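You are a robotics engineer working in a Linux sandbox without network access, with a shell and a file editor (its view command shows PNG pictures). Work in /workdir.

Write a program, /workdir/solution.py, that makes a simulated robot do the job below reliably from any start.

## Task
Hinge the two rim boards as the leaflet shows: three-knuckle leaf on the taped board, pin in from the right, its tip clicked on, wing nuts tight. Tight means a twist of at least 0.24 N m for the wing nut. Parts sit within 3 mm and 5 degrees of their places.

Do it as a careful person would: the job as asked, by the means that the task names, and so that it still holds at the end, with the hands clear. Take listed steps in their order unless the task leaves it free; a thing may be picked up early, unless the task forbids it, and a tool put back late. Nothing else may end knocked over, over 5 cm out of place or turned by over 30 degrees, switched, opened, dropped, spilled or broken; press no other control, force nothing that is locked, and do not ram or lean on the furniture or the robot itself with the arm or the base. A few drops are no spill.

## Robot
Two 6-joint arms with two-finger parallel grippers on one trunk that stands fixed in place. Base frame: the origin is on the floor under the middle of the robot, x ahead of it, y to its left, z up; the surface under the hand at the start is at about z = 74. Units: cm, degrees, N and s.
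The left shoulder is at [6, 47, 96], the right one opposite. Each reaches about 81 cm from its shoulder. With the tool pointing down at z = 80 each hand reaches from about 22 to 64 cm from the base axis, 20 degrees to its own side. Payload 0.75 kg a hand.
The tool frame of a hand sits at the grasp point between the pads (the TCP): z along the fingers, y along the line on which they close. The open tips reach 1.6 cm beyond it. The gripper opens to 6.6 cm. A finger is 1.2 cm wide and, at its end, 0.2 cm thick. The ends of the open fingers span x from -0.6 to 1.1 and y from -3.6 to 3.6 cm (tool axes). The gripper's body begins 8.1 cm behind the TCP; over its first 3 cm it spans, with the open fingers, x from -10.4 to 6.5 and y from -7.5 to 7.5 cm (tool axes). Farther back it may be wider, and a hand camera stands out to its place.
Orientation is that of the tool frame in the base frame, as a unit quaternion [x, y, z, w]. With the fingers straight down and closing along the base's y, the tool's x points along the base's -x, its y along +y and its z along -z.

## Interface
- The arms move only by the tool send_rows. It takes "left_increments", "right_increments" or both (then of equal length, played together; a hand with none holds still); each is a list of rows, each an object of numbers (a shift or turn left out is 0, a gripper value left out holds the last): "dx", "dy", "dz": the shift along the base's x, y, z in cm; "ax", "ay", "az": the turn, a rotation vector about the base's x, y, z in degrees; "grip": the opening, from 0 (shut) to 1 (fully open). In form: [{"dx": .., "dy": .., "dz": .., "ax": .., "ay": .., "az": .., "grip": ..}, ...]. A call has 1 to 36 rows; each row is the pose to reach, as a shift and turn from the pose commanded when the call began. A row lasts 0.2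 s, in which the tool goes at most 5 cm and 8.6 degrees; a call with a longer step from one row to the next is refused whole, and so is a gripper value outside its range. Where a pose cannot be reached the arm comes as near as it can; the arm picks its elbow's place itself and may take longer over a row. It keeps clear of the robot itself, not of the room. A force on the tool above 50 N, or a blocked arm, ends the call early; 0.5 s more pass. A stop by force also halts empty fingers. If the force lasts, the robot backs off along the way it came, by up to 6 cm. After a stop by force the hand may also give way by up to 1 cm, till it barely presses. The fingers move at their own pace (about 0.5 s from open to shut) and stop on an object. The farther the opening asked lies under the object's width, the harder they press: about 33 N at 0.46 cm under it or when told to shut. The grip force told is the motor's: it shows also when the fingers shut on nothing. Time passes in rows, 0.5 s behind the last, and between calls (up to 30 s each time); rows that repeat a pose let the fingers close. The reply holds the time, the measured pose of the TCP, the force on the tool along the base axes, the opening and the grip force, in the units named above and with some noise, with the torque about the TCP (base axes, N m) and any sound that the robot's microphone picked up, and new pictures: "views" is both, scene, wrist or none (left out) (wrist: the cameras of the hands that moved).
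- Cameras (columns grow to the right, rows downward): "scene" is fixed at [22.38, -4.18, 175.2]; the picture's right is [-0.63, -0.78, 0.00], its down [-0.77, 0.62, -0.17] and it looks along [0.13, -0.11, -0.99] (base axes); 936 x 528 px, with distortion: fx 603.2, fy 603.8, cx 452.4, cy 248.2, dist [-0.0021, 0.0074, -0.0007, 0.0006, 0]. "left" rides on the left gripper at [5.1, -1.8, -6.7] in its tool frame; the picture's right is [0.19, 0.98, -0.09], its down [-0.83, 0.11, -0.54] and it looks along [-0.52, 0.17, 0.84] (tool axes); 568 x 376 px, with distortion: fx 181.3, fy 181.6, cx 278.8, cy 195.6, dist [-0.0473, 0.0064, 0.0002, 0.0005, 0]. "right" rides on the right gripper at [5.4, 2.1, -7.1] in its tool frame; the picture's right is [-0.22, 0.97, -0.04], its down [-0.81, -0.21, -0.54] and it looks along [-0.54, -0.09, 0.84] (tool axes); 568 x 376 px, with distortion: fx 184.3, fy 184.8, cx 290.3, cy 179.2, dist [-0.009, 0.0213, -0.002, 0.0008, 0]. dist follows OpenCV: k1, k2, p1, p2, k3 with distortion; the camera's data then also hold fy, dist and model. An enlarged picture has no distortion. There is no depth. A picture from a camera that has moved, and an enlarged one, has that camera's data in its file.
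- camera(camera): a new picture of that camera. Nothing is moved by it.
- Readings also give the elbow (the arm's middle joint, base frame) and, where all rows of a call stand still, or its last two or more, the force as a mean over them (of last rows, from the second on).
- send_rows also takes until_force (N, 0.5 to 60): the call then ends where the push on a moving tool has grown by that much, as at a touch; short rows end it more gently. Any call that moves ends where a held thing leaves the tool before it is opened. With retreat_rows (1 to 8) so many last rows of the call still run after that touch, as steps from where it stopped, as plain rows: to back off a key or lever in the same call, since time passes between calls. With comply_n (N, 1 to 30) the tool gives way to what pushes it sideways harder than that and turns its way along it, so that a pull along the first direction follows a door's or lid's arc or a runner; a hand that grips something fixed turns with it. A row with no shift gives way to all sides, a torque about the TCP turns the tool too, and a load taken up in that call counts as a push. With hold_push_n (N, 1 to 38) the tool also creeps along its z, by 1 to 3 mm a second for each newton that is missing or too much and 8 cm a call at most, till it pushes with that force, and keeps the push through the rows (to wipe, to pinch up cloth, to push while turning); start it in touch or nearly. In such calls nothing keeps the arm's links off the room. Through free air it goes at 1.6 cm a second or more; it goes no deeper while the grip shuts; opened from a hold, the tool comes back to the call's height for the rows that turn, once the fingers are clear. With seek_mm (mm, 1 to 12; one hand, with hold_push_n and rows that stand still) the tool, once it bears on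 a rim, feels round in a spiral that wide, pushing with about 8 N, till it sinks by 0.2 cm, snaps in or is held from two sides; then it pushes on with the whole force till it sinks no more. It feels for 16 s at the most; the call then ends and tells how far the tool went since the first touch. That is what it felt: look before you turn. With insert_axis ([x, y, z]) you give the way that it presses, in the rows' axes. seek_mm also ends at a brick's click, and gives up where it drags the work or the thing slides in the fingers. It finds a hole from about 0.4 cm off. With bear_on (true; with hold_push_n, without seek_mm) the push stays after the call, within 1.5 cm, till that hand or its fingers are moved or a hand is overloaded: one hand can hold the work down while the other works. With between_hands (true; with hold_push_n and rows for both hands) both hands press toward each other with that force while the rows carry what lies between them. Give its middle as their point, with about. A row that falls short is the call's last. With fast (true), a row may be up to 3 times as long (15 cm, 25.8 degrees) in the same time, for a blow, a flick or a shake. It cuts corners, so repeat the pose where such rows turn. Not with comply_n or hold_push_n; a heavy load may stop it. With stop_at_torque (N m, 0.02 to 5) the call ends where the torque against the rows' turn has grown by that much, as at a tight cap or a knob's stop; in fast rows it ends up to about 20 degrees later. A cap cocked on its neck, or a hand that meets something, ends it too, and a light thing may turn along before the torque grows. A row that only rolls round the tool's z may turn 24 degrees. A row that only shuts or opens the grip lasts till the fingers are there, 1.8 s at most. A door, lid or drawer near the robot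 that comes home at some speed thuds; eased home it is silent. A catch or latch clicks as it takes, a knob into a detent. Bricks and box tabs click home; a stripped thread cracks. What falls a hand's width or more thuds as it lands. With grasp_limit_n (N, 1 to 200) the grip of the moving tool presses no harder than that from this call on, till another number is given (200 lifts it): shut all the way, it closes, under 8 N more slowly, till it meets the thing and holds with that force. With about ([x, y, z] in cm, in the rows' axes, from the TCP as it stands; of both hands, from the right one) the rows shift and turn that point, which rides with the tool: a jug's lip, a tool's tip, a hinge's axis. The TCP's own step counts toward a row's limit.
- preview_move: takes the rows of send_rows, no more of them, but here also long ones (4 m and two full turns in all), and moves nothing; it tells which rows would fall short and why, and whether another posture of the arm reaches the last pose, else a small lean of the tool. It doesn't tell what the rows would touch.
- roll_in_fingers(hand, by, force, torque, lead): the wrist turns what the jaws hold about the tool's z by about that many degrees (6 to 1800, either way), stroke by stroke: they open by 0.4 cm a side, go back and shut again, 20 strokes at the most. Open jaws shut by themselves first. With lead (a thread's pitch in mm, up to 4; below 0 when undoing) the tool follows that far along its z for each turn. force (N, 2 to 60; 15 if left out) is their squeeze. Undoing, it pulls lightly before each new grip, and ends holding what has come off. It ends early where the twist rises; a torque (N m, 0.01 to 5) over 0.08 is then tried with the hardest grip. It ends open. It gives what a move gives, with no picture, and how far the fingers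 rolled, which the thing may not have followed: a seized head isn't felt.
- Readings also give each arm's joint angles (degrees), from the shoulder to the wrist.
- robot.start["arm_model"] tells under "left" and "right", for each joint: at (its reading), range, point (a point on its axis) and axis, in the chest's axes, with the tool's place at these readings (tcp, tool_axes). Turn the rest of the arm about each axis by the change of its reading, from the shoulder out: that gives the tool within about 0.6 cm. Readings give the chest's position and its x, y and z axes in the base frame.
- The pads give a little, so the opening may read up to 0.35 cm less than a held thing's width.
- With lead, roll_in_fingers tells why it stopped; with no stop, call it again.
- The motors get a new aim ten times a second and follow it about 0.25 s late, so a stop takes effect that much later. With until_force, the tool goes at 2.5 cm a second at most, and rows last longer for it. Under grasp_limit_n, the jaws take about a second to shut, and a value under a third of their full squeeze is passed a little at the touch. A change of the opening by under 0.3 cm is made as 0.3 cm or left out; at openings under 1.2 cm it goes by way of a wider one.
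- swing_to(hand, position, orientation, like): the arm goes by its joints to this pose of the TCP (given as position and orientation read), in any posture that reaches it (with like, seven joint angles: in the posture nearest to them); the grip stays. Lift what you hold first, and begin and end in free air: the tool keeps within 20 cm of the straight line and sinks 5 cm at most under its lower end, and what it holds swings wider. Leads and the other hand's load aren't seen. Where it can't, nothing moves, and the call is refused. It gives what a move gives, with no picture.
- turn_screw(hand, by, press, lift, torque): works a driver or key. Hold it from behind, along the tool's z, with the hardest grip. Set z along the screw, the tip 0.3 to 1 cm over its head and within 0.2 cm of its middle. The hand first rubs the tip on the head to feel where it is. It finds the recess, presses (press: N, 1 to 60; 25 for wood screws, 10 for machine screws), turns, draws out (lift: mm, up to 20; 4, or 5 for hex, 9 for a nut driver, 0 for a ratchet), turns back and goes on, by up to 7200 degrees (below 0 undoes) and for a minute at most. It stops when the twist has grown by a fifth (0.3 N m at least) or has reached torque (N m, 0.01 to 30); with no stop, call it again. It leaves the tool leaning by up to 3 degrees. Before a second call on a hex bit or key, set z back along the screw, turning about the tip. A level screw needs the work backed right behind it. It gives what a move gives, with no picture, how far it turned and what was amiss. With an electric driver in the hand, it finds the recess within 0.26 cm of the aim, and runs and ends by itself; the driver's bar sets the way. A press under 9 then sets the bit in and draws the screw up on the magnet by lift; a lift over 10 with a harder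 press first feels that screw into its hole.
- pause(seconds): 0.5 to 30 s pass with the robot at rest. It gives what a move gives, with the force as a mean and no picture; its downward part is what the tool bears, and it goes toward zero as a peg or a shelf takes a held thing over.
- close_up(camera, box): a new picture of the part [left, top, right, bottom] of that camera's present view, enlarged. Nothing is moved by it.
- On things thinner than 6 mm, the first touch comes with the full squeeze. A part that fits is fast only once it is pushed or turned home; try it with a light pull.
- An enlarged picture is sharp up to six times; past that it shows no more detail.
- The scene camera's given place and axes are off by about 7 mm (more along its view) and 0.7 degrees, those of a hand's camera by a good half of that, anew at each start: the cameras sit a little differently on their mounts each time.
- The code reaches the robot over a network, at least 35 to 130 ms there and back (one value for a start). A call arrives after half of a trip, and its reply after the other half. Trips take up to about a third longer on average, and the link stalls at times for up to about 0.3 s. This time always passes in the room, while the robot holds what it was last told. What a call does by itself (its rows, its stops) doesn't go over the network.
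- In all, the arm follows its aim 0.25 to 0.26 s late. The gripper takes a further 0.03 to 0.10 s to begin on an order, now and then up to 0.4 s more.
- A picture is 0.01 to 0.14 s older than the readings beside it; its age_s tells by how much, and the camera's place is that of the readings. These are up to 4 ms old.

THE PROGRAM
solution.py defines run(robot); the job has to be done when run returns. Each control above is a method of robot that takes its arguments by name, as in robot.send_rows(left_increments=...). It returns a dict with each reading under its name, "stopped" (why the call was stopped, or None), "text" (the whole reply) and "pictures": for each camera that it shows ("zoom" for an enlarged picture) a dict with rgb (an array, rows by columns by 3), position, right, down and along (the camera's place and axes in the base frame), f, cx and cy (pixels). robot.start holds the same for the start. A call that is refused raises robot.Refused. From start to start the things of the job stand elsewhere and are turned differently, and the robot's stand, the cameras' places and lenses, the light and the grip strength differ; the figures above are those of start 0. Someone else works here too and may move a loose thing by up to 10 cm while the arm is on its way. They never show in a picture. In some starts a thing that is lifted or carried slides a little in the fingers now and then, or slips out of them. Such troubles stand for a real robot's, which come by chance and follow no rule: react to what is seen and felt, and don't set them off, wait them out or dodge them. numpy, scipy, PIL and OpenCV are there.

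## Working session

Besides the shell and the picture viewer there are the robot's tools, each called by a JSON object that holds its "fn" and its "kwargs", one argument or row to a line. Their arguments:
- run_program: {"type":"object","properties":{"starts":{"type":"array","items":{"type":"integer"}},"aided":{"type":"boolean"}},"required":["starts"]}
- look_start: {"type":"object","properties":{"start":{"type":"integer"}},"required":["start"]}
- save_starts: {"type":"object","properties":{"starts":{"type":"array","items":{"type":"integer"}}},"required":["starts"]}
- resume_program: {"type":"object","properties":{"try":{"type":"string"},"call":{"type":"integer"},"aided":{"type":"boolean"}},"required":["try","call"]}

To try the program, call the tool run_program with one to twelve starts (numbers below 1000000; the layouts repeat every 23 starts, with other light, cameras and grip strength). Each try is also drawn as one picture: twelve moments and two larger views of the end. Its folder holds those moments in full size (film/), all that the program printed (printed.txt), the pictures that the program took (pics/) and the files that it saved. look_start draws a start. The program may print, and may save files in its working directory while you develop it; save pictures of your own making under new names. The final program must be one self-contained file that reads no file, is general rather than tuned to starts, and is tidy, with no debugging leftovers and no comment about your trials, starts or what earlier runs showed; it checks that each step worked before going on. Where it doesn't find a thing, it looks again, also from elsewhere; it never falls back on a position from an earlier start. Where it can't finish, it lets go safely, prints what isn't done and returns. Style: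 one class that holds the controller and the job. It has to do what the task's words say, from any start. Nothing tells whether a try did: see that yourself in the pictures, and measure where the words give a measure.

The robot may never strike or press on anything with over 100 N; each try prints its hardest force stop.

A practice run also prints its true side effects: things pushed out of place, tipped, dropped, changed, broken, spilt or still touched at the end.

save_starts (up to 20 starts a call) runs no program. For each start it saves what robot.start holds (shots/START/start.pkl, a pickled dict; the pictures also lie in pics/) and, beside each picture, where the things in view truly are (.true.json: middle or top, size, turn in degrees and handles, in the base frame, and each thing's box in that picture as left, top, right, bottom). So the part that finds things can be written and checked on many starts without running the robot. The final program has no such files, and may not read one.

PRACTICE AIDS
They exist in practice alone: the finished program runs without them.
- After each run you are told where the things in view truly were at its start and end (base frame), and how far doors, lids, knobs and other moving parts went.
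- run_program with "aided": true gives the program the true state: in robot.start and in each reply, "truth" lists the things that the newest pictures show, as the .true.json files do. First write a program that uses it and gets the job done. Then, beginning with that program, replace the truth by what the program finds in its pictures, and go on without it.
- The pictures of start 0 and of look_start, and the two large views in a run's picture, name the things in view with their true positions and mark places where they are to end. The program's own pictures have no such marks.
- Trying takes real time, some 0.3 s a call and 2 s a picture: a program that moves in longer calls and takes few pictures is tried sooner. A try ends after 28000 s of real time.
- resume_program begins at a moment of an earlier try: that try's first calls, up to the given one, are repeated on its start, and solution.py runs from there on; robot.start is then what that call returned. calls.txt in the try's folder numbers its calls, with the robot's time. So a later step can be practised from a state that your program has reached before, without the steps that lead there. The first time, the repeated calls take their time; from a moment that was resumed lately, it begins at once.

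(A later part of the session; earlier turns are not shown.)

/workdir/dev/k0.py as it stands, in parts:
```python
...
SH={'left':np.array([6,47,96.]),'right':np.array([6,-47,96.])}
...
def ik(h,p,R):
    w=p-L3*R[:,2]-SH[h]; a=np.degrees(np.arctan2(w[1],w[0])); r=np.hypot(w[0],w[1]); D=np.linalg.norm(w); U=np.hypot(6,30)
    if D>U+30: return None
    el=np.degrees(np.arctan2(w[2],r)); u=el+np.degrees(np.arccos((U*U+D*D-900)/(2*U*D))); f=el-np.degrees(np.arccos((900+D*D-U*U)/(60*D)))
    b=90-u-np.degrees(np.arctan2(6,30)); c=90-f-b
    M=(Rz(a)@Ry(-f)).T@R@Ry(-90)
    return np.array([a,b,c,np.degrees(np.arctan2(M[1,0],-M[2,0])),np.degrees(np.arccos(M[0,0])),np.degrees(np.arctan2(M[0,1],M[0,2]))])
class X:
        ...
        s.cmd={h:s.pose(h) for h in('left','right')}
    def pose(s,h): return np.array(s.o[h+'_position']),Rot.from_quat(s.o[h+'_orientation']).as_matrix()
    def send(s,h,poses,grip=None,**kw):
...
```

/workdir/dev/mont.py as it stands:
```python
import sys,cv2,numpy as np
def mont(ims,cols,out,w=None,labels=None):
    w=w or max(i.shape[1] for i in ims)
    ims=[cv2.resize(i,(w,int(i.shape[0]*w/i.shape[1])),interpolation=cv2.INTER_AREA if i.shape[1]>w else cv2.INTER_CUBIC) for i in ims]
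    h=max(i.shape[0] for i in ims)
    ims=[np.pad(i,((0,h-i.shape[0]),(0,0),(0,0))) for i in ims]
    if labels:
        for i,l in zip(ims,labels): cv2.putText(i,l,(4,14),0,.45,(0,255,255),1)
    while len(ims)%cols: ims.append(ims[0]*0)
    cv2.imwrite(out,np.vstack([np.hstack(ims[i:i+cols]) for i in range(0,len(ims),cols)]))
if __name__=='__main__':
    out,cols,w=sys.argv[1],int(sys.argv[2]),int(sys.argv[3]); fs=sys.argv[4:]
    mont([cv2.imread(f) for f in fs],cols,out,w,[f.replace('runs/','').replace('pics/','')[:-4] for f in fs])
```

View /workdir/dev/a.jpg

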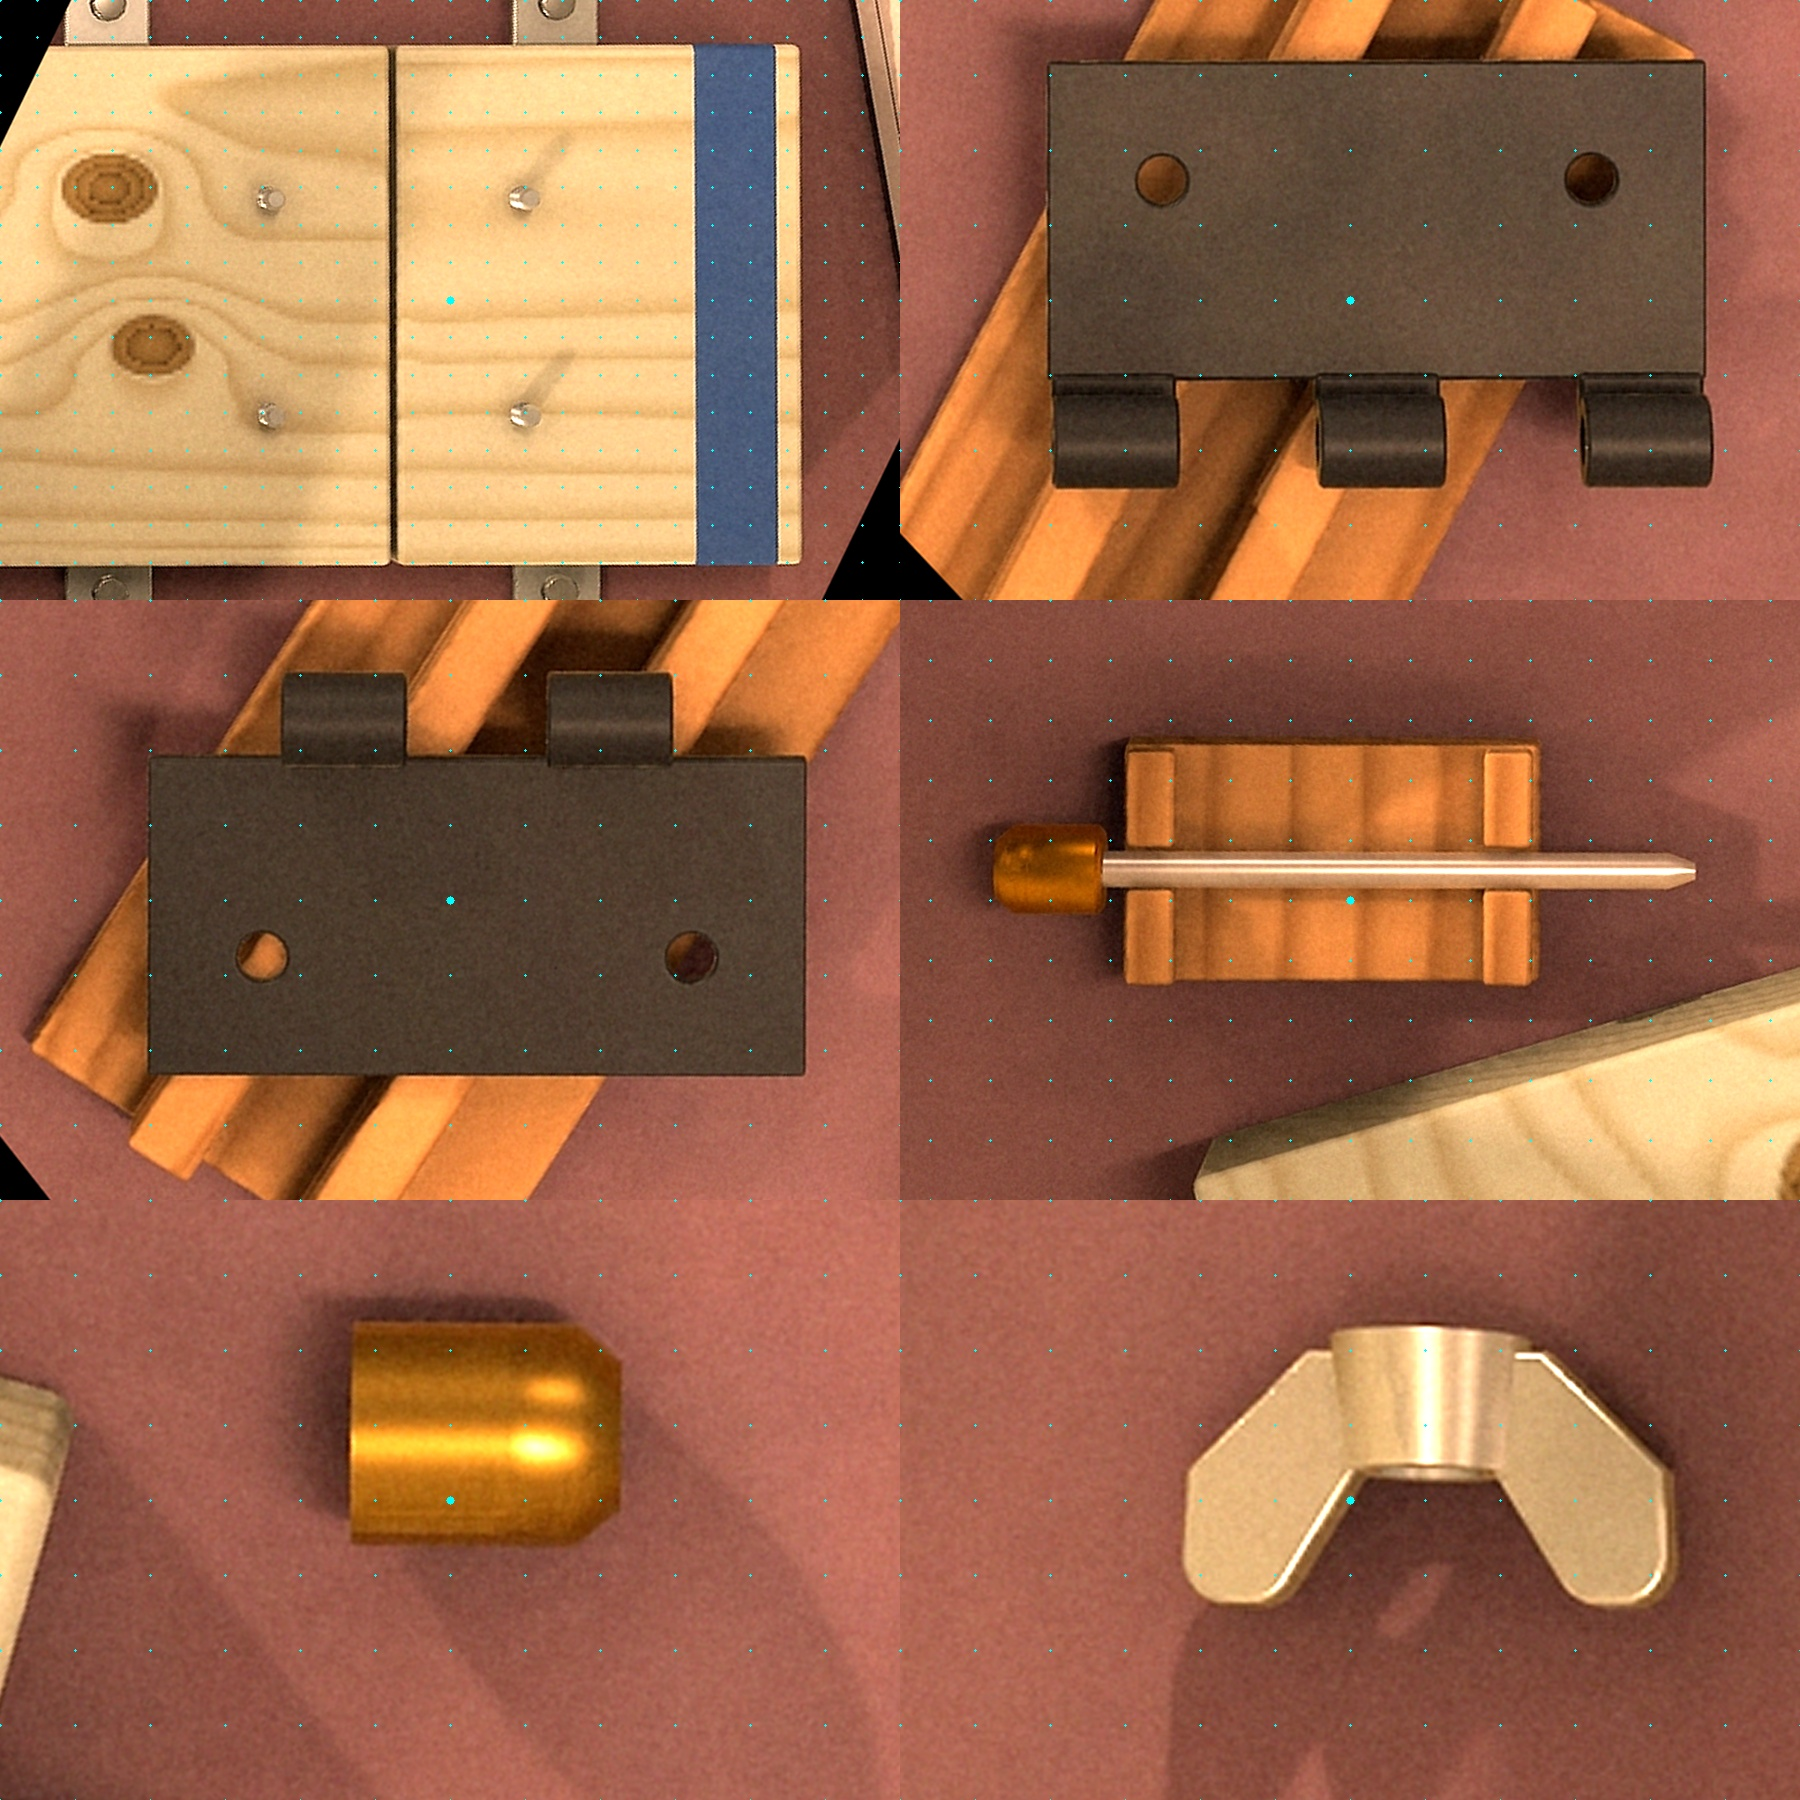

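```bash
cd /workdir && mkdir -p src && cat > src/10_geom.py <<'E'
"""Fit a loose-pin stage hinge to two boards: leaves, pin, tip and four wing nuts.

Lengths are in cm, angles in degrees, poses are 4x4 matrices. The parts are found by
fitting the outlines of their models to the edges in the pictures.
"""
from types import SimpleNamespace

import cv2
import numpy as np
from scipy.optimize import least_squares
from scipy.spatial import ConvexHull
from scipy.spatial.transform import Rotation

# ---------------------------------------------------------------- poses

HANDS = ("left", "right")
UP = np.array([0.0, 0.0, 1.0])
inv = np.linalg.inv
norm = np.linalg.norm


def shift(x=0.0, y=0.0, z=0.0):
    pose = np.eye(4)
    pose[:3, 3] = x, y, z
    return pose


def turn(x=0.0, y=0.0, z=0.0):
    """The pose of a rotation vector."""
    pose = np.eye(4)
    pose[:3, :3] = cv2.Rodrigues(np.radians([float(x), float(y), float(z)]))[0]
    return pose


def nudged(pose, change):
    """The pose shifted by change[:3] and turned about its own origin by change[3:6]."""
    out = turn(*change[3:6]) @ pose
    out[:3, 3] = pose[:3, 3] + change[:3]
    return out


def gap(start, end):
    """The change for which nudged(start, change) is end."""
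    spin = Rotation.from_matrix(end[:3, :3] @ start[:3, :3].T).as_rotvec(degrees=True)
    return np.r_[end[:3, 3] - start[:3, 3], spin]


def apply(pose, points):
    return np.asarray(points) @ pose[:3, :3].T + pose[:3, 3]


def heading(vector):
    return np.degrees(np.arctan2(vector[1], vector[0]))


def angle(a, b):
    return np.degrees(np.arctan2(norm(np.cross(a, b)), np.dot(a, b)))


def wrapped(degrees, period=360.0):
    return (degrees + period / 2) % period - period / 2

E
cat > src/20_shapes.py <<'E'

# ---------------------------------------------------------------- shapes
# Dimensions are those of a kit of size 1; the size of the kit at hand is measured.
# Board frame: origin on the top at the middle of the seam, x towards the tape, z up.

BOARD = np.array([10.85, 6.95, 3.5])
STUD_X, STUD_Y, STUD_HEIGHT = 3.39, 2.865, 1.2
PLATE = 0.27
AXIS_HEIGHT = 0.87
HINGE_END = 4.35
PIN_LENGTH = 9.86
CAP_LENGTH, CAP_RADIUS = 1.78, 0.735
NUT_SPAN, NUT_HEIGHT = 3.2, 1.78


def solid(points):
    """A convex body: its corners and its face planes."""
    hull = ConvexHull(points)
    return hull.points[hull.vertices], np.unique(hull.equations.round(6), axis=0)


def box(xs, ys, zs):
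    return np.array([(x, y, z) for x in xs for y in ys for z in zs], float)


def ring(radius, z, centre=(0.0, 0.0)):
    a = np.linspace(0, 2 * np.pi, 33)
    return np.c_[centre[0] + radius * np.cos(a), centre[1] + radius * np.sin(a), np.full(33, z)]


def lathe(profile, centre=(0.0, 0.0)):
    """Corners of the body that (radius, z) pairs make when spun about z."""
    return np.vstack([ring(radius, z, centre) for radius, z in profile])


def make_shape(size, bodies, marks=()):
    """Convex bodies, whose silhouettes show, and lines that show on their faces."""
    return SimpleNamespace(solids=[solid(size * body) for body in bodies],
                           marks=[size * np.array(mark, float) for mark in marks])


def board_shape(size):
    length, width, height = BOARD
    studs = [lathe([(0.29, 0), (0.29, STUD_HEIGHT - 0.07), (0.22, STUD_HEIGHT)], (x, y))
             for x in (-STUD_X, STUD_X) for y in (-STUD_Y, STUD_Y)]
    block = np.vstack([box((-length, length), (-width, width), (-height, -0.1)),
                       box((0.1 - length, length - 0.1), (0.1 - width, width - 0.1), [0])])
    lines = [[(x, 0.2 - width, 0), (x, width - 0.2, 0)] for x in (-0.085, 0.085, 8.05, 10.2)]
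    return make_shape(size, [block] + studs, lines)


def leaf_shape(size, knuckles):
    """Origin under the middle of the hinge axis, the plate towards x."""
    barrel = apply(shift(z=AXIS_HEIGHT) @ turn(x=90), lathe([(0.6, -0.81), (0.6, 0.81)]))
    bodies = [box((0.72, 4.95), (-4.37, 4.37), (0, PLATE))]
    for y in (np.arange(knuckles) - (knuckles - 1) / 2) * 3.53:
        web = box((0.4, 0.8), (-0.81, 0.81), (0.05, 0.45))
        bodies.append(np.vstack([barrel, web]) + (0, y, 0))
    return make_shape(size, bodies, [ring(0.35, PLATE, (STUD_X, y)) for y in (-STUD_Y, STUD_Y)])


def cap_body():
    return lathe([(CAP_RADIUS, 0), (CAP_RADIUS, -1.47), (0.48, -CAP_LENGTH)])


def pin_shape(size):
    """Origin under the head, z towards the point."""
    shaft = lathe([(0.3, 0), (0.3, PIN_LENGTH - 0.6), (0.15, PIN_LENGTH)])
    return make_shape(size, [cap_body(), shaft])


def tip_shape(size):
    """Origin in the mouth of the bore, z out of it."""
    return make_shape(size, [cap_body()])


def nut_shape(size):
    """Origin in the middle of the seat, z up the bore, the wings along y."""
    edge = [(0.55, 0.13), (0.8, 0.13), (1.59, 0.92), (1.6, 1.48), (1.54, 1.67), (1.37, 1.78),
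            (1.12, 1.78), (0.96, 1.68), (0.5, 0.95)]
    wing = np.array([(x, y, z) for x in (-0.11, 0.11) for y, z in edge])
    hub = lathe([(0.62, 0), (0.53, 0.95)])
    return make_shape(size, [hub, wing, wing * (1, -1, 1)], [ring(0.3, 0), ring(0.3, 0.95)])

E
cat > src/30_vision.py <<'E'

# ---------------------------------------------------------------- vision


def make_view(picture):
    """A picture with its lens and the pose of its camera as the robot reads it."""
    pose = np.eye(4)
    pose[:3] = np.array([picture[key] for key in ("right", "down", "along", "position")]).T
    return SimpleNamespace(rgb=np.float32(picture["rgb"]), f=picture["f"], pose=pose,
                           centre=np.array([picture["cx"], picture["cy"]]), blockers=[])


def project(view, points):
    """Pixels of points given in the camera's frame."""
    return view.centre + view.f * points[..., :2] / np.maximum(points[..., 2:], 0.05)


def sample(image, pixels):
    return cv2.remap(image, np.float32(pixels), None, cv2.INTER_LINEAR,
                     borderMode=cv2.BORDER_REPLICATE)


def hidden(points, eye, solids, margin):
    """Which points the solids, grown by margin, hide from the eye."""
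    out = np.zeros(len(points), bool)
    for _, planes in solids:
        room = margin - planes[:, :3] @ eye - planes[:, 3]
        rate = (points - eye) @ planes[:, :3].T + 1e-12
        reach = room / rate
        enter = np.where(rate < 0, reach, 0).max(axis=1)
        leave = np.where(rate > 0, reach, 1).min(axis=1)
        out |= np.maximum(enter, 0) < np.minimum(leave, 1)
    return out


def outline(view, shape, pose, count=300):
    """Visible edge points (shape's frame) and their normals in the picture.

    pose is that of the shape in the camera's frame; so are those of view.blockers.
    """
    eye = inv(pose)[:3, 3]
    lines = list(shape.marks)
    for corners, planes in shape.solids:
        ahead = -planes[np.argmax(planes[:, :3] @ eye + planes[:, 3]), :3]
        rays = corners - eye
        flat = rays @ np.linalg.svd(ahead[None])[2][1:].T / (rays @ ahead)[:, None]
        order = cv2.convexHull(np.float32(flat - flat.mean(axis=0)), returnPoints=False)[:, 0]
        lines.append(corners[np.r_[order, order[0]]])
    starts = np.vstack([line[:-1] for line in lines])
    steps = np.vstack([np.diff(line, axis=0) for line in lines])
    run = np.r_[0, np.cumsum(norm(steps, axis=1))]
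    places = np.interp((np.arange(count) + 0.5) / count * run[-1], run, np.arange(len(run)))
    which = places.astype(int)
    points = starts[which] + (places - which)[:, None] * steps[which]
    seen = apply(pose, points)
    pixels = project(view, seen)
    along = project(view, apply(pose, points + 0.01 * steps[which])) - pixels
    normals = along[:, ::-1] * (1, -1) / (norm(along, axis=1)[:, None] + 1e-12)
    keep = (seen[:, 2] > 1) & ~hidden(points, eye, shape.solids, -0.01)
    keep &= ((pixels > 4) & (pixels < np.array(view.rgb.shape[1::-1]) - 5)).all(axis=1)
    for other, place, margin in view.blockers:
        back = inv(place)
        keep &= ~hidden(apply(back, seen), back[:3, 3], other.solids, margin)
    return points[keep], normals[keep]


def contrast(step, level):
    """Relative colour steps, with changes of hue counted above those that shadows make."""
    ratio = step / (level + 12)
    grey = ratio.mean(axis=-1, keepdims=True)
    return 0.6 * grey + 1.6 * (ratio - grey)


def edges_across(view, pixels, normals, reach):
    """Offsets and strengths (0 to 1) of the edges on the normals, within reach pixels."""
    offsets = np.arange(-reach - 3, reach + 4)
    spots = pixels[:, None] + offsets[:, None] * normals[:, None]
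    aside = (normals[:, ::-1] * (1, -1))[:, None]
    strip = sum(sample(view.rgb, spots + k * aside) for k in (-2.4, -1.2, 0, 1.2, 2.4)) / 5
    strip = cv2.GaussianBlur(strip, (7, 1), 1.0)
    slope = norm(strip[:, 3:-1] - strip[:, 1:-3], axis=2)
    before, after = strip[:, 1:-5], strip[:, 5:-1]
    size = norm(contrast(after - before, (after + before) / 2), axis=2)
    low, mid, high = slope[:, :-2], slope[:, 1:-1], slope[:, 2:]
    peak = (mid > low) & (mid >= high)
    fine = np.where(peak, 0.5 * (low - high) / np.minimum(low - 2 * mid + high, -1e-6), 0)
    floor = 0.05 + 2 * np.percentile(size, 30)
    return offsets[3:-3] + fine, peak * size ** 3 / (size ** 3 + floor ** 3)


def fit_edges(items, spread, reaches=(16, 10, 6, 4, 3, 3)):
    """Fit parameters so that outlines lie on edges.

    items are (view, shape, place, count), where place(parameters) is the shape's pose in
    the camera's frame; spread is how far each parameter is expected to lie from zero.
    Gives the parameters, their covariance and each item's share of outline on an edge.
    """
    spread = np.array(spread, float)
    unit = np.eye(len(spread))
    x = np.zeros(len(spread))
    normal, support = unit, []
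    for reach in reaches:
        slopes, offsets, strengths, owners = [], [], [], []
        for index, (view, shape, place, count) in enumerate(items):
            points, normals = outline(view, shape, place(x * spread), count)
            if len(points) < 3:
                continue
            pixels = project(view, apply(place(x * spread), points))
            moved = [project(view, apply(place((x + 1e-3 * e) * spread), points)) for e in unit]
            slopes.append(((np.array(moved) - pixels) * normals).sum(axis=2).T / 1e-3)
            offset, strength = edges_across(view, pixels, normals, int(reach) + 3)
            offsets.append(offset)
            strengths.append(strength)
            owners.append(np.full(len(points), index))
        if not slopes:
            return x, np.diag(spread ** 2), np.zeros(len(items))
        slopes, offsets, strengths = np.vstack(slopes), np.vstack(offsets), np.vstack(strengths)
        owners, rows, step = np.concatenate(owners), np.arange(len(slopes)), 0 * x
        for width in reach * np.array([0.7, 0.5, 0.4, 0.33]):
            votes = strengths / (1 + ((offsets - (slopes @ step)[:, None]) / width) ** 2) ** 2
            best = votes.argmax(axis=1)
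            weights = votes[rows, best] / (1 + 0.5 * reach) ** 2
            normal = slopes.T @ (weights[:, None] * slopes) + unit
            step = np.linalg.solve(normal, slopes.T @ (weights * offsets[rows, best]) - x)
        x = x + step
        near = np.abs(offsets - (slopes @ step)[:, None]) < 0.6 * reach
        hits = (strengths * near).max(axis=1)
        support = [hits[owners == i].sum() / max((owners == i).sum(), 0.15 * item[3])
                   for i, item in enumerate(items)]
    return x * spread, inv(normal) * np.outer(spread, spread), np.array(support)


def edge_field(image):
    """Per pixel, the doubled direction of the edge, as long as the edge is certain."""
    image = cv2.GaussianBlur(image, (0, 0), 0.7)
    gx, gy = (contrast(cv2.Sobel(image, -1, *axis) / 4, image) for axis in ((1, 0), (0, 1)))
    xx, yy, xy = (gx * gx).sum(axis=2), (gy * gy).sum(axis=2), (gx * gy).sum(axis=2)
    field = np.dstack([xx - yy, 2 * xy]) / (xx + yy + 0.12 ** 2)[..., None]
    return cv2.GaussianBlur(field, (0, 0), 0.7)


def search(view, shape, poses, radius, cell, keep=1):
    """Slide each pose (base frame) level by up to radius; the best (score, pose) pairs."""
    corners = apply(poses[0], np.vstack([body for body, _ in shape.solids]))
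    middle = np.r_[poses[0][:2, 3], np.median(corners[:, 2])]
    eye, back = view.pose[:3, 3], inv(view.pose)

    def on_plane(pixels):
        rays = np.c_[(pixels - view.centre) / view.f, np.ones(len(pixels))] @ back[:3, :3]
        spots = eye + rays * (middle[2] - eye[2]) / np.minimum(rays[:, 2:], -0.05)
        return (spots - middle)[:, :2] / cell

    pad = int(1.6 * norm(corners - middle, axis=1).max() / cell) + 3
    half = int(radius / cell)
    ticks = np.arange(-half - pad, half + pad + 1) * cell
    grid = middle + np.dstack([*np.meshgrid(ticks, ticks), np.zeros((len(ticks),) * 2)])
    pixels = project(view, apply(back, grid))
    blur = max(0.3, 0.35 * cell * view.f / norm(middle - eye))
    field = edge_field(sample(cv2.GaussianBlur(view.rgb, (0, 0), blur), pixels))
    field *= ((pixels > 2) & (pixels < np.array(view.rgb.shape[1::-1]) - 3)).all(axis=2)[..., None]
    best = np.zeros((2 * half + 1,) * 2, np.float32)
    winner = np.zeros(best.shape, int)
    for index, pose in enumerate(poses):
        points, normals = outline(view, shape, back @ pose, 240)
        drawn = project(view, apply(back @ pose, points))
        spots = on_plane(drawn)
        along = on_plane(drawn + normals[:, ::-1] * (1, -1)) - spots
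        twice = 2 * np.arctan2(along[:, 0], -along[:, 1])
        inside = (np.abs(spots) < pad).all(axis=1)
        columns, rows = (np.round(spots[inside]).astype(int) + pad).T
        template = np.zeros((2 * pad + 1, 2 * pad + 1, 2), np.float32)
        np.add.at(template, (rows, columns), np.c_[np.cos(twice), np.sin(twice)][inside])
        score = cv2.matchTemplate(field, template, cv2.TM_CCORR) / max(len(points), 60)
        winner[score > best] = index
        best = np.maximum(best, score)
    rows, columns = np.nonzero((best == cv2.dilate(best, np.ones((9, 9)))) & (best > 0.05))
    order = np.argsort(-best[rows, columns])[:keep]
    return [(best[r, c], shift((c - half) * cell, (r - half) * cell) @ poses[winner[r, c]])
            for r, c in zip(rows[order], columns[order])]

E
cat > dev/lib.py <<'E'
import glob,pickle,sys,time
for _f in sorted(glob.glob('/workdir/src/*.py')): exec(compile(open(_f).read(),_f,'exec'))
from mont import mont
np.set_printoptions(precision=2,suppress=True,linewidth=200)
def draw(view,items,gain=1.3,n=500):
    im=np.clip(view.rgb[:,:,::-1]*gain,0,255).astype('u1').copy()
    for sh,T in items:
        p,_=outline(view,sh,T,n)
        for u in project(view,apply(T,p)): im[int(round(u[1])),int(round(u[0]))]=(0,255,0)
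    return im
def zooms(run): 
    L=pickle.load(open(f'/workdir/runs/{run}/log.pkl','rb')); return L[0],[o for o in L if 'zoom' in o.get('pictures',{})]
def scale(s): return np.diag([s,s,s,1.])
E
cat > dev/t1.py <<'E'
from lib import *
import k0
st,Z=zooms('009_start0')
B=board_shape(1)
v=make_view(Z[0]['pictures']['zoom'])
t=time.time()
r=search(v,B,[shift(48,-16,77.4)@turn(z=a) for a in range(-40,40,3)],6,.2); print(r[0][0],time.time()-t)
T0=r[0][1]
x,C,sup=fit_edges([(v,B,lambda x:inv(v.pose)@nudged(T0,x),500)],[1,1,1,.5,.5,3]); print(x,sup,time.time()-t)
TB=nudged(T0,x); print(TB)
ims=[draw(v,[(B,inv(v.pose)@TB)],n=1500)]
res=[]
for o in Z:
    if 'hand' not in o: continue
    v=make_view(o['pictures']['zoom'])
    T0=search(v,B,[TB@turn(z=a) for a in (0,-3,3,-6,6)],3,.25)[0][1]
    x,C,sup=fit_edges([(v,B,lambda x:inv(v.pose)@nudged(T0,x),600)],[1,1,1,4,4,4],(40,25,16,10,6,4,3,3))
    T=nudged(T0,x); cam=TB@inv(T)@v.pose
    tool=np.eye(4); tool[:3,3],tool[:3,:3]=o['pose']
    print(k0.ik('right',*o['pose']).round(),gap(tool,TB@inv(T)@tool),sup,np.sqrt(np.diag(C))[:3])
    ims.append(draw(v,[(B,inv(v.pose)@T)],n=1500)); res.append((v,inv(v.pose)@T,tool))
pickle.dump((TB,res),open('dev/t1.pkl','wb'))
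mont([ims[i] for i in (0,2,5,7,12,15)],3,'dev/a.jpg',620)
E
python3 dev/t1.py
```

```text
0.7267947 0.14524126052856445
[ 0.02 -0.11 -0.14 -0.15 -0.52  0.17] [0.88] 0.1664578914642334
[[  0.97   0.22  -0.01  46.82]
 [ -0.22   0.98   0.   -16.91]
 [  0.01  -0.     1.    77.26]
 [  0.     0.     0.     1.  ]]
[36. 19. 97.  1. 34. -0.] [ 0.3  -1.28 -0.84  3.38 -0.03 -2.35] [0.85] [0.03 0.06 0.07]
[ 36.  26. 105.   1.  13.  -1.] [ 0.51 -1.46 -0.78  2.94 -0.46 -2.83] [0.74] [0.02 0.03 0.03]
[ 30.  27. 107.  63.  19. -82.] [ 0.88 -1.77 -0.93  1.26 -0.3  -3.94] [0.75] [0.04 0.1  0.05]
[ 42.  27. 107. -63.  18.  82.] [-1.37 -1.22 -0.35 -1.43 -1.83 -5.68] [0.54] [0.05 0.05 0.04]
[ 37.  24. 104.  -3.  20.  93.] [-0.39 -0.95 -1.13  2.94 -0.44 -2.89] [0.75] [0.02 0.03 0.04]
[ 36.  20. 101.  -1.  28. 166.] [-0.43 -0.16 -0.86  2.92 -0.62 -2.69] [0.77] [0.02 0.03 0.04]
[ 36.  26. 104.  -1.  15. 166.] [-0.26 -0.25 -0.8   2.48 -0.44 -3.07] [0.75] [0.02 0.03 0.03]
[ 44.  28. 105. -56.  24. -99.] [-0.16  0.13 -0.83  1.83  3.19 -2.84] [0.69] [0.02 0.04 0.07]
[ 36.  28. 112. 173.   1. -18.] [-0.94 -1.7  -1.19  2.35  4.17 -1.96] [0.63] [0.02 0.03 0.04]
[ 36.  23. 105.   2.  19.  -2.] [ 0.43 -1.37 -0.8   2.93 -0.4  -2.82] [0.76] [0.02 0.03 0.03]
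[ 36.  23. 104.   3.  21. -93.] [ 0.57 -0.48 -0.41  2.53 -0.59 -2.98] [0.76] [0.01 0.03 0.04]
[  36.   26.  104.   -0.   16. -165.] [-0.03 -0.2  -0.58  2.66 -0.54 -3.06] [0.76] [0.01 0.03 0.04]
[ 29.  28. 105.  57.  23.  99.] [-0.15 -0.66 -0.81  0.8  -0.53 -4.35] [0.74] [0.02 0.03 0.03]
[  36.   43.   68.    0.   72. -160.] [-0.68  0.16 -1.27  2.34 -1.08 -2.32] [0.71] [0.02 0.03 0.02]
[ 36.  43.  68.   1.  70. -61.] [ 0.06 -1.7  -0.78  5.01  1.92 -1.35] [0.55] [0.02 0.03 0.03]
[36. 43. 69.  0. 69. -1.] [-0.55 -2.25 -0.47  5.86  2.14  0.18] [0.54] [0.03 0.04 0.04]
[36. 43. 69. -1. 69. 90.] [-0.24  1.92  0.09 -0.37  4.33 -4.2 ] [0.35] [0.03 0.07 0.06]
```

View /workdir/dev/a.jpg

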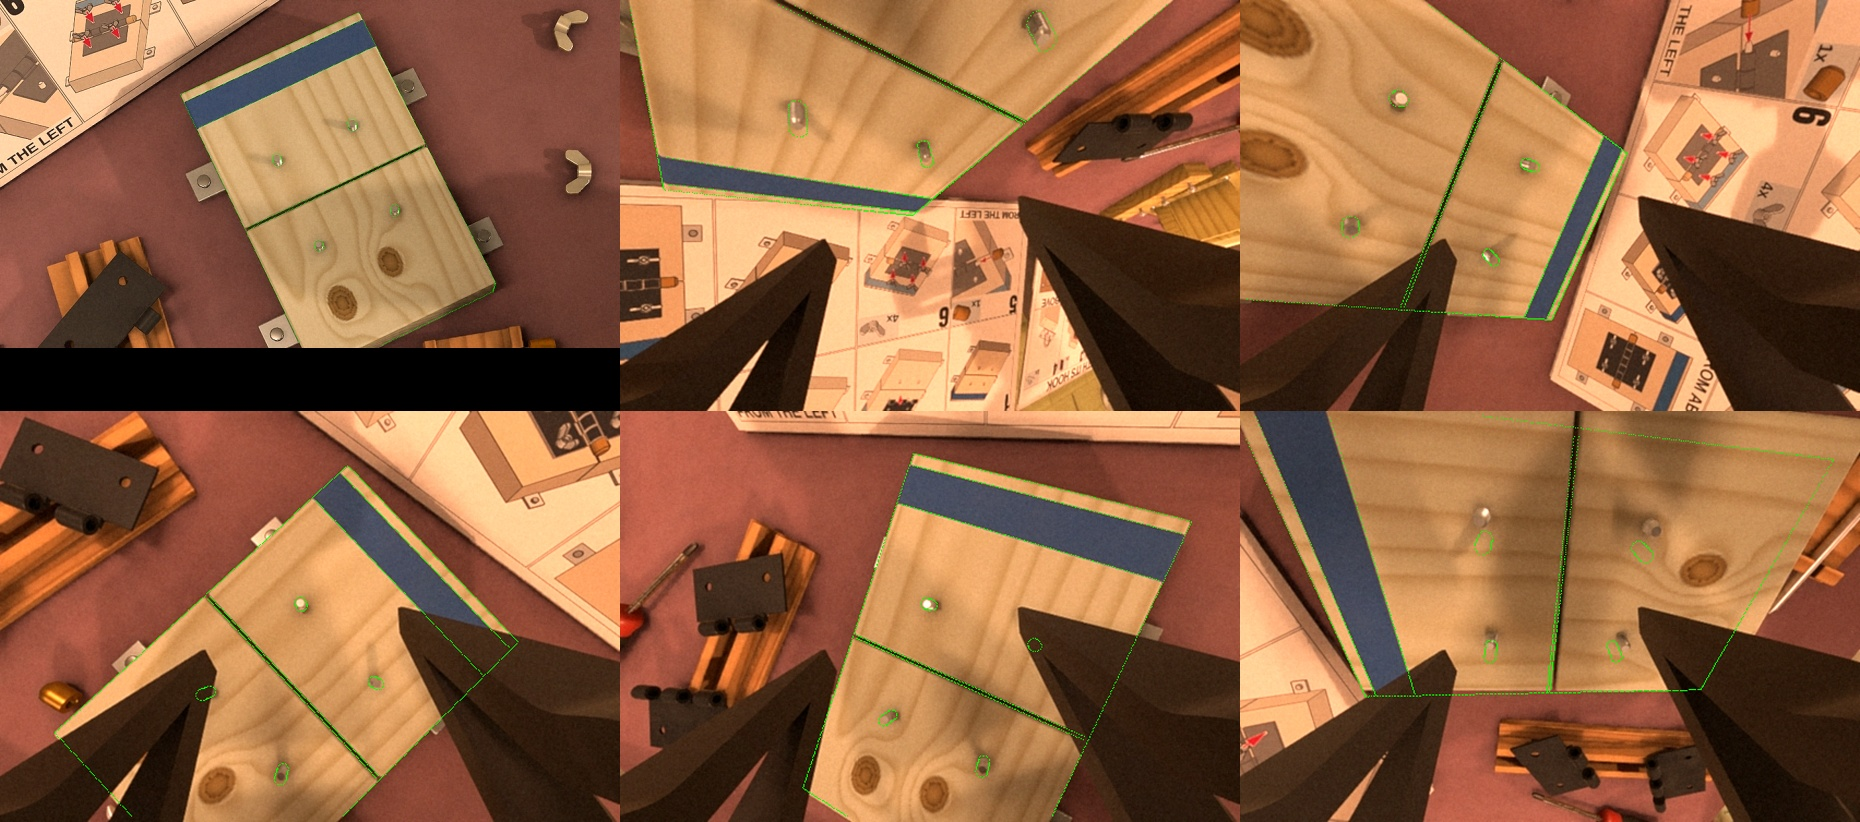

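```bash
cd /workdir && cat > src/15_kin.py <<'E'

# ---------------------------------------------------------------- kinematics
# Joints: waist, shoulder, elbow, forearm roll, wrist pitch, wrist roll.

UPPER_ARM = np.array([6.0, 0.0, 30.0])
FOREARM, HAND = 30.0, 19.98
JOINT_LOW = np.array([-170, -95, 24, -171, -100, -171])
JOINT_HIGH = np.array([170, 66, 165, 171, 120, 171])


def forward(shoulder, q):
    return (shift(*shoulder) @ turn(z=q[0]) @ turn(y=q[1]) @ shift(*UPPER_ARM) @ turn(y=q[2] - 90)
            @ shift(FOREARM) @ turn(x=q[3]) @ turn(y=q[4]) @ turn(x=q[5]) @ shift(HAND)
            @ turn(y=90))


def inverse(shoulder, pose):
    """Joint angles for a tool pose, elbow up and wrist bent forward; None out of reach."""
    wrist = pose[:3, 3] - HAND * pose[:3, 2] - shoulder
    span, upper = norm(wrist), norm(UPPER_ARM)
    if not 5 < span < upper + FOREARM:
        return None
    rise = 90 - angle(wrist, UP)
    at_shoulder, at_wrist = (np.degrees(np.arccos((a * a + span * span - b * b) / (2 * a * span)))
                             for a, b in ((upper, FOREARM), (FOREARM, upper)))
    lean, droop = 90 - rise - at_shoulder - angle(UPPER_ARM, UP), at_wrist - rise
    m = (turn(z=heading(wrist)) @ turn(y=droop)).T @ pose @ turn(y=-90)
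    return np.array([heading(wrist), lean, 90 + droop - lean, heading((-m[2, 0], m[1, 0])),
                     heading((m[0, 0], norm(m[0, 1:3]))), heading((m[0, 2], m[0, 1]))])

E
cat > dev/t2.py <<'E'
from lib import *
import lib,k0
def reading(o,h):
    T=np.eye(4); T[:3,3]=o[h+'_position']; T[:3,:3]=Rotation.from_quat(o[h+'_orientation']).as_matrix(); return T
out=[]
for run,h,T0,s in (('009_start0','right',shift(46.8,-16.9,77.3)@turn(z=-12.8),1),('009_start3','left',shift(49.3,3,77.8)@turn(z=6),.97),('009_start3','right',shift(49.3,3,77.8)@turn(z=6),.97)):
    st,Z=zooms(run); lib.STUD_HEIGHT=1.0; B=board_shape(s); sh=k0.SH[h]
    mount=inv(reading(st,h))@make_view(st['pictures'][h]).pose
    def cam(q,p):
        T=forward(sh,q); r=np.hypot(*(T[:2,3]-sh[:2]))
        dq=p[:6]+np.array([0,p[18]*(r-50)/10,p[19]*(r-50)/10,0,0,0])
        return forward(sh,q+dq)@nudged(mount,p[6:12])
    sig=np.r_[1,1,1,3,3,3,.4,.4,.4,.4,.4,.4,1,1,1,.5,.5,2,.1,.1]
    p=np.zeros(20); D=[]
    for rep in range(2):
      D0=D; D=[]
      for o in Z:
        if o.get('hand')!=h: continue
        v=make_view(o['pictures']['zoom']); q=inverse(sh,v.pose@inv(mount))
        if q[4]<8: continue
        v.pose=cam(q,p); T1=nudged(T0,p[12:18])
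        if not rep: T1=search(v,B,[T1@turn(z=a) for a in (0,-3,3,-6,6)],3 if not D else 1,.25)[0][1]
        x,C,sup=fit_edges([(v,B,lambda x:inv(v.pose)@nudged(T1,x),600)],[1,1,1,4,4,4] if len(D)<3 and not rep else [.3,.3,.3,1,1,1],(40,25,16,10,6,4,3,3)[2*rep:])
        D.append((q,inv(v.pose)@nudged(T1,x),v,sup))
        def res(p): return np.array([gap(nudged(T0,p[12:18]),cam(q,p)@M) for q,M,_,_ in D])
        if not rep or len(D)==len(D0): p=least_squares(lambda p:np.r_[(res(p)/[.1,.1,.1,.3,.3,.3]).ravel(),p/sig],p,loss='soft_l1').x
    print(run,h,p)
    for d,r in zip(D,res(p)): print(d[0].round().astype(int),r,d[3])
    out.append((s,D))
pickle.dump(out,open('dev/t2.pkl','wb'))
E
python3 dev/t2.py | sed -E 's/ +/ /g'
```

```text
009_start0 right [-0.35 0.01 0.33 2.41 -1.99 0.91 0.05 -0.67 0.92 -0.16 0.02 0.05 0.6 1.25 0.15 -0.08 0.04 0.2 0. 0. ]
[36 19 97 1 34 -1] [ 0.01 0.05 -0.05 -0.18 -0.14 -0.01] [0.86]
[ 36 26 105 2 14 -1] [-0. 0.04 0. -0.1 -0.01 -0.06] [0.75]
[ 30 27 106 62 19 -82] [-0.01 -0.01 0.07 -0.04 0.18 -0.04] [0.75]
[ 42 27 107 -62 19 81] [-0.03 0.03 -0.02 0.05 -0.11 -0.06] [0.73]
[ 37 24 104 -3 20 93] [-0.01 -0.02 -0.02 0.03 -0.12 0.06] [0.76]
[ 36 20 101 -1 28 166] [-0.04 0.01 0.01 -0.1 0.11 -0.03] [0.78]
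[ 36 26 104 -2 15 167] [-0.01 0. -0.01 0.02 -0.26 -0.06] [0.76]
[ 44 28 105 -56 25 -99] [-0. 0.02 -0. -0.01 -0.12 0.02] [0.76]
[ 36 23 105 2 19 -2] [ 0.01 0.02 -0.02 -0.07 -0.03 -0.05] [0.76]
[ 36 23 104 3 21 -93] [ 0. -0.02 0. 0.11 0.17 0.02] [0.77]
[ 36 26 104 -1 16 -164] [ 0.01 0.01 -0.01 0. -0.04 0.01] [0.77]
[ 29 27 105 56 23 99] [ 0.02 -0.05 0.03 0.22 0.03 0.06] [0.74]
[ 36 43 68 0 72 -160] [ 0.03 -0.01 0. 0.13 0.42 -0.06] [0.72]
[ 36 43 68 1 71 -61] [ 0.03 -0.04 0.04 -0.08 0.25 0.04] [0.78]
[36 43 69 0 69 0] [ 0.01 0.01 -0.03 -0.12 -0.07 -0. ] [0.74]
[36 43 69 -1 69 90] [-0.03 -0.03 0.02 0.13 -0.06 0.17] [0.75]
009_start3 left [ 0.47 0.02 0.11 -4.28 -0.18 1. -0.13 -0.08 0.28 -0.57 0.29 0.03 -0.97 -0.43 -0.05 0.03 -0.22 2.88 0. 0. ]
[-45 37 66 -1 47 1] [ 0.02 0. -0.04 0.03 -0.16 -0.06] [0.89]
[-45 41 76 -2 28 2] [-0.02 -0.02 0.03 0.06 0.03 0.09] [0.76]
[-49 41 79 36 27 -52] [-0.02 -0.01 -0.02 -0.02 -0.14 0.01] [0.78]
[-40 42 79 -38 28 54] [-0.03 0.01 0.05 0.01 0.22 -0. ] [0.78]
[-44 41 73 -1 35 91] [ 0.03 0.01 -0.02 -0.17 0.26 0. ] [0.82]
[-45 38 70 1 41 164] [ 0.03 -0. 0.02 0.09 0.43 -0.02] [0.87]
[-45 42 75 2 30 163] [ 0.02 -0.04 0.06 0.11 0.47 0.05] [0.82]
[ -39 42 77 -36 32 -123] [ 0. 0.02 0.02 -0.17 -0.06 0.04] [0.73]
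[-45 41 85 3 13 157] [-0. -0.01 -0.06 0.02 -0.47 -0.02] [0.78]
[-44 40 76 -2 32 2] [-0.01 -0.01 0.02 0.08 -0.01 0.09] [0.79]
[-45 40 76 2 32 -92] [-0.02 0.03 -0.02 -0.11 -0.24 -0.13] [0.81]
[ -45 41 76 3 29 -168] [-0.02 0.02 -0. 0.02 -0.05 0.03] [0.74]
[-51 43 75 38 34 122] [-0.01 -0. -0.04 0.02 -0.16 -0.04] [0.78]
009_start3 right [ 0.54 0.45 0.2 -5.92 -0.65 1.5 -0.36 -0.12 0.11 -0.18 -0.19 0.03 0.59 -0.76 0.32 0.11 0.05 3.01 0.01 0. ]
[48 50 43 1 57 0] [ 0.05 0.01 -0.06 -0.15 0.02 -0.02] [0.88]
[48 50 60 2 35 -2] [-0.06 0.04 0.01 -0. -0.03 -0.03] [0.78]
[ 44 51 61 30 35 -45] [-0.03 -0.03 0.07 0.02 0.06 -0.13] [0.76]
[ 53 50 62 -28 33 43] [-0.02 -0.02 0. 0.05 -0.08 -0.02] [0.77]
[49 50 58 -2 41 92] [ 0.01 -0.05 -0.01 0.1 0.12 0.09] [0.74]
[ 49 49 51 -1 50 166] [-0.01 -0.03 0.03 -0.1 0.07 0.01] [0.8]
[ 49 51 57 -1 38 166] [-0.01 0.01 -0.05 0.04 -0.19 0.05] [0.75]
[ 54 52 57 -30 41 -131] [-0.01 -0. -0.04 0.18 -0.21 0.06] [0.77]
[ 49 49 69 -4 20 164] [ 0.03 -0. -0.03 0.04 -0.05 -0.1 ] [0.77]
[48 49 58 2 40 -1] [-0.01 0.02 -0.01 -0.06 -0.09 -0.09] [0.78]
[ 48 49 55 2 43 -92] [ 0.03 -0.01 0.04 0.02 0.26 0.07] [0.82]
[ 48 51 57 -1 39 -164] [ 0.01 0.04 0.05 -0.29 0.64 0.02] [0.79]
[ 43 52 59 29 39 133] [ 0.02 0.03 0. 0.13 -0.15 0.12] [0.72]
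```

```bash
cd /workdir && cat > dev/t3.py <<'E'
from lib import *
out=pickle.load(open('dev/t2.pkl','rb'))
length,width,height=BOARD
block=make_shape(1,[np.vstack([box((-length, length), (-width, width), (-height, -0.1)),box((0.1 - length, length - 0.1), (0.1 - width, width - 0.1), [0])])])
stud=make_shape(1,[lathe([(0.29, 0), (0.29, 0.93), (0.22, 1)])])
line=make_shape(1,[],[[(0,-6.7,0),(0,6.7,0)]])
for s,D in out:
    N=13; items=[]
    for i,(q,M,v,_) in enumerate(D):
        P=lambda x,i=i,M=M:nudged(M,x[N+6*i:N+6*i+6])@scale(s)
        items.append((v,block,lambda x,P=P:P(x)@shift(x[0])@np.diag([1+x[1]/length,1,1+x[2]/height,1]),400))
        for k,(x0,j,sg) in enumerate(((-.085,3,-1),(.085,3,1),(8.05,4,1),(10.2,5,1))): items.append((v,line,lambda x,P=P,x0=x0,j=j,sg=sg:P(x)@shift(x0+sg*x[j]),60))
        for a in(-1,1):
            for b in(-1,1): items.append((v,stud,lambda x,P=P,a=a,b=b:P(x)@shift(a*(3.39+x[6])+x[11],b*(2.865+x[7])+x[12],x[10])@np.diag([1+x[9]/.29,1+x[9]/.29,1+x[8]-x[10],1]),40))
    x,C,sup=fit_edges(items,[.1,.1,.3,.05,.1,.1,.05,.05,.1,.03,.001,.05,.05]+[.1,.1,.1,.3,.3,.3]*len(D),(8,5,4,3,3))
    print(s,np.round(x[:N]*1000)); print(np.round(np.sqrt(np.diag(C))[:N]*1000))
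def reading(o,h):
    T=np.eye(4); T[:3,3]=o[h+'_position']; T[:3,:3]=Rotation.from_quat(o[h+'_orientation']).as_matrix(); return T
# silhouettes of the fingers, carved from all saved starts
V=[]
for f in glob.glob('shots/*/start.pkl'):
    st=pickle.load(open(f,'rb'))
    for h in HANDS:
        p=st['pictures'][h]; K=np.array([[p['f'],0,p['cx']],[0,p['fy'],p['cy']],[0,0,1]]); K2=K.copy();K2[1,1]=p['f']
        v=make_view(dict(p,rgb=cv2.undistort(p['rgb'],K,p['dist'],None,K2))); v.pose=inv(reading(st,h))@v.pose; V.append(v)
pickle.dump(V,open('dev/V.pkl','wb'))
P=np.array([v.pose[:3,3] for v in V]); print(P[::2].mean(0),P[1::2].mean(0),P[::2].std(0),P.min(0),P.max(0))
A=np.array([v.pose[:3,2] for v in V]); print(A.mean(0),A.std(0))
ims=[]
for v in V[:24:2]:
    im=np.clip(v.rgb[:,:,::-1]**.6*10,0,255).astype('u1').copy()
    for P in box((-.6,.6),(-3.3,3.3),[1.6]): cv2.circle(im,tuple(project(v,apply(inv(v.pose),P)).round().astype(int)),2,(0,255,0),-1)
    ims.append(im)
mont(ims[:9],3,'dev/a.jpg')
E
python3 dev/t3.py
```

```text
1 [-26.  69.  86.  28.  21.  17. -31.  18. -35. -86.  -0.  28. -15.]
[ 14.  12. 247.   4.  10.  12.   8.   9.  27.   6.   1.   9.  10.]
0.97 [ -26.   81.   61.   30.   30.   46.  -18.   20. -107.  -25.    0.    6.   33.]
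[ 16.  14. 241.   5.  11.  13.  11.  12.  40.   8.   1.  11.  14.]
0.97 [-27.  76.  15.  13.  29.  34. -14. -10. -97. -47.   0.  37.   5.]
[ 17.  15. 278.   4.  12.  15.  11.  10.  33.   7.   1.  11.  11.]
[ 5.08 -1.24 -6.86] [ 5.2   1.43 -7.18] [0.3  0.37 0.18] [ 4.45 -1.79 -7.47] [ 5.78  2.12 -6.58]
[-0.58  0.    0.8 ] [0.04 0.15 0.03]
```

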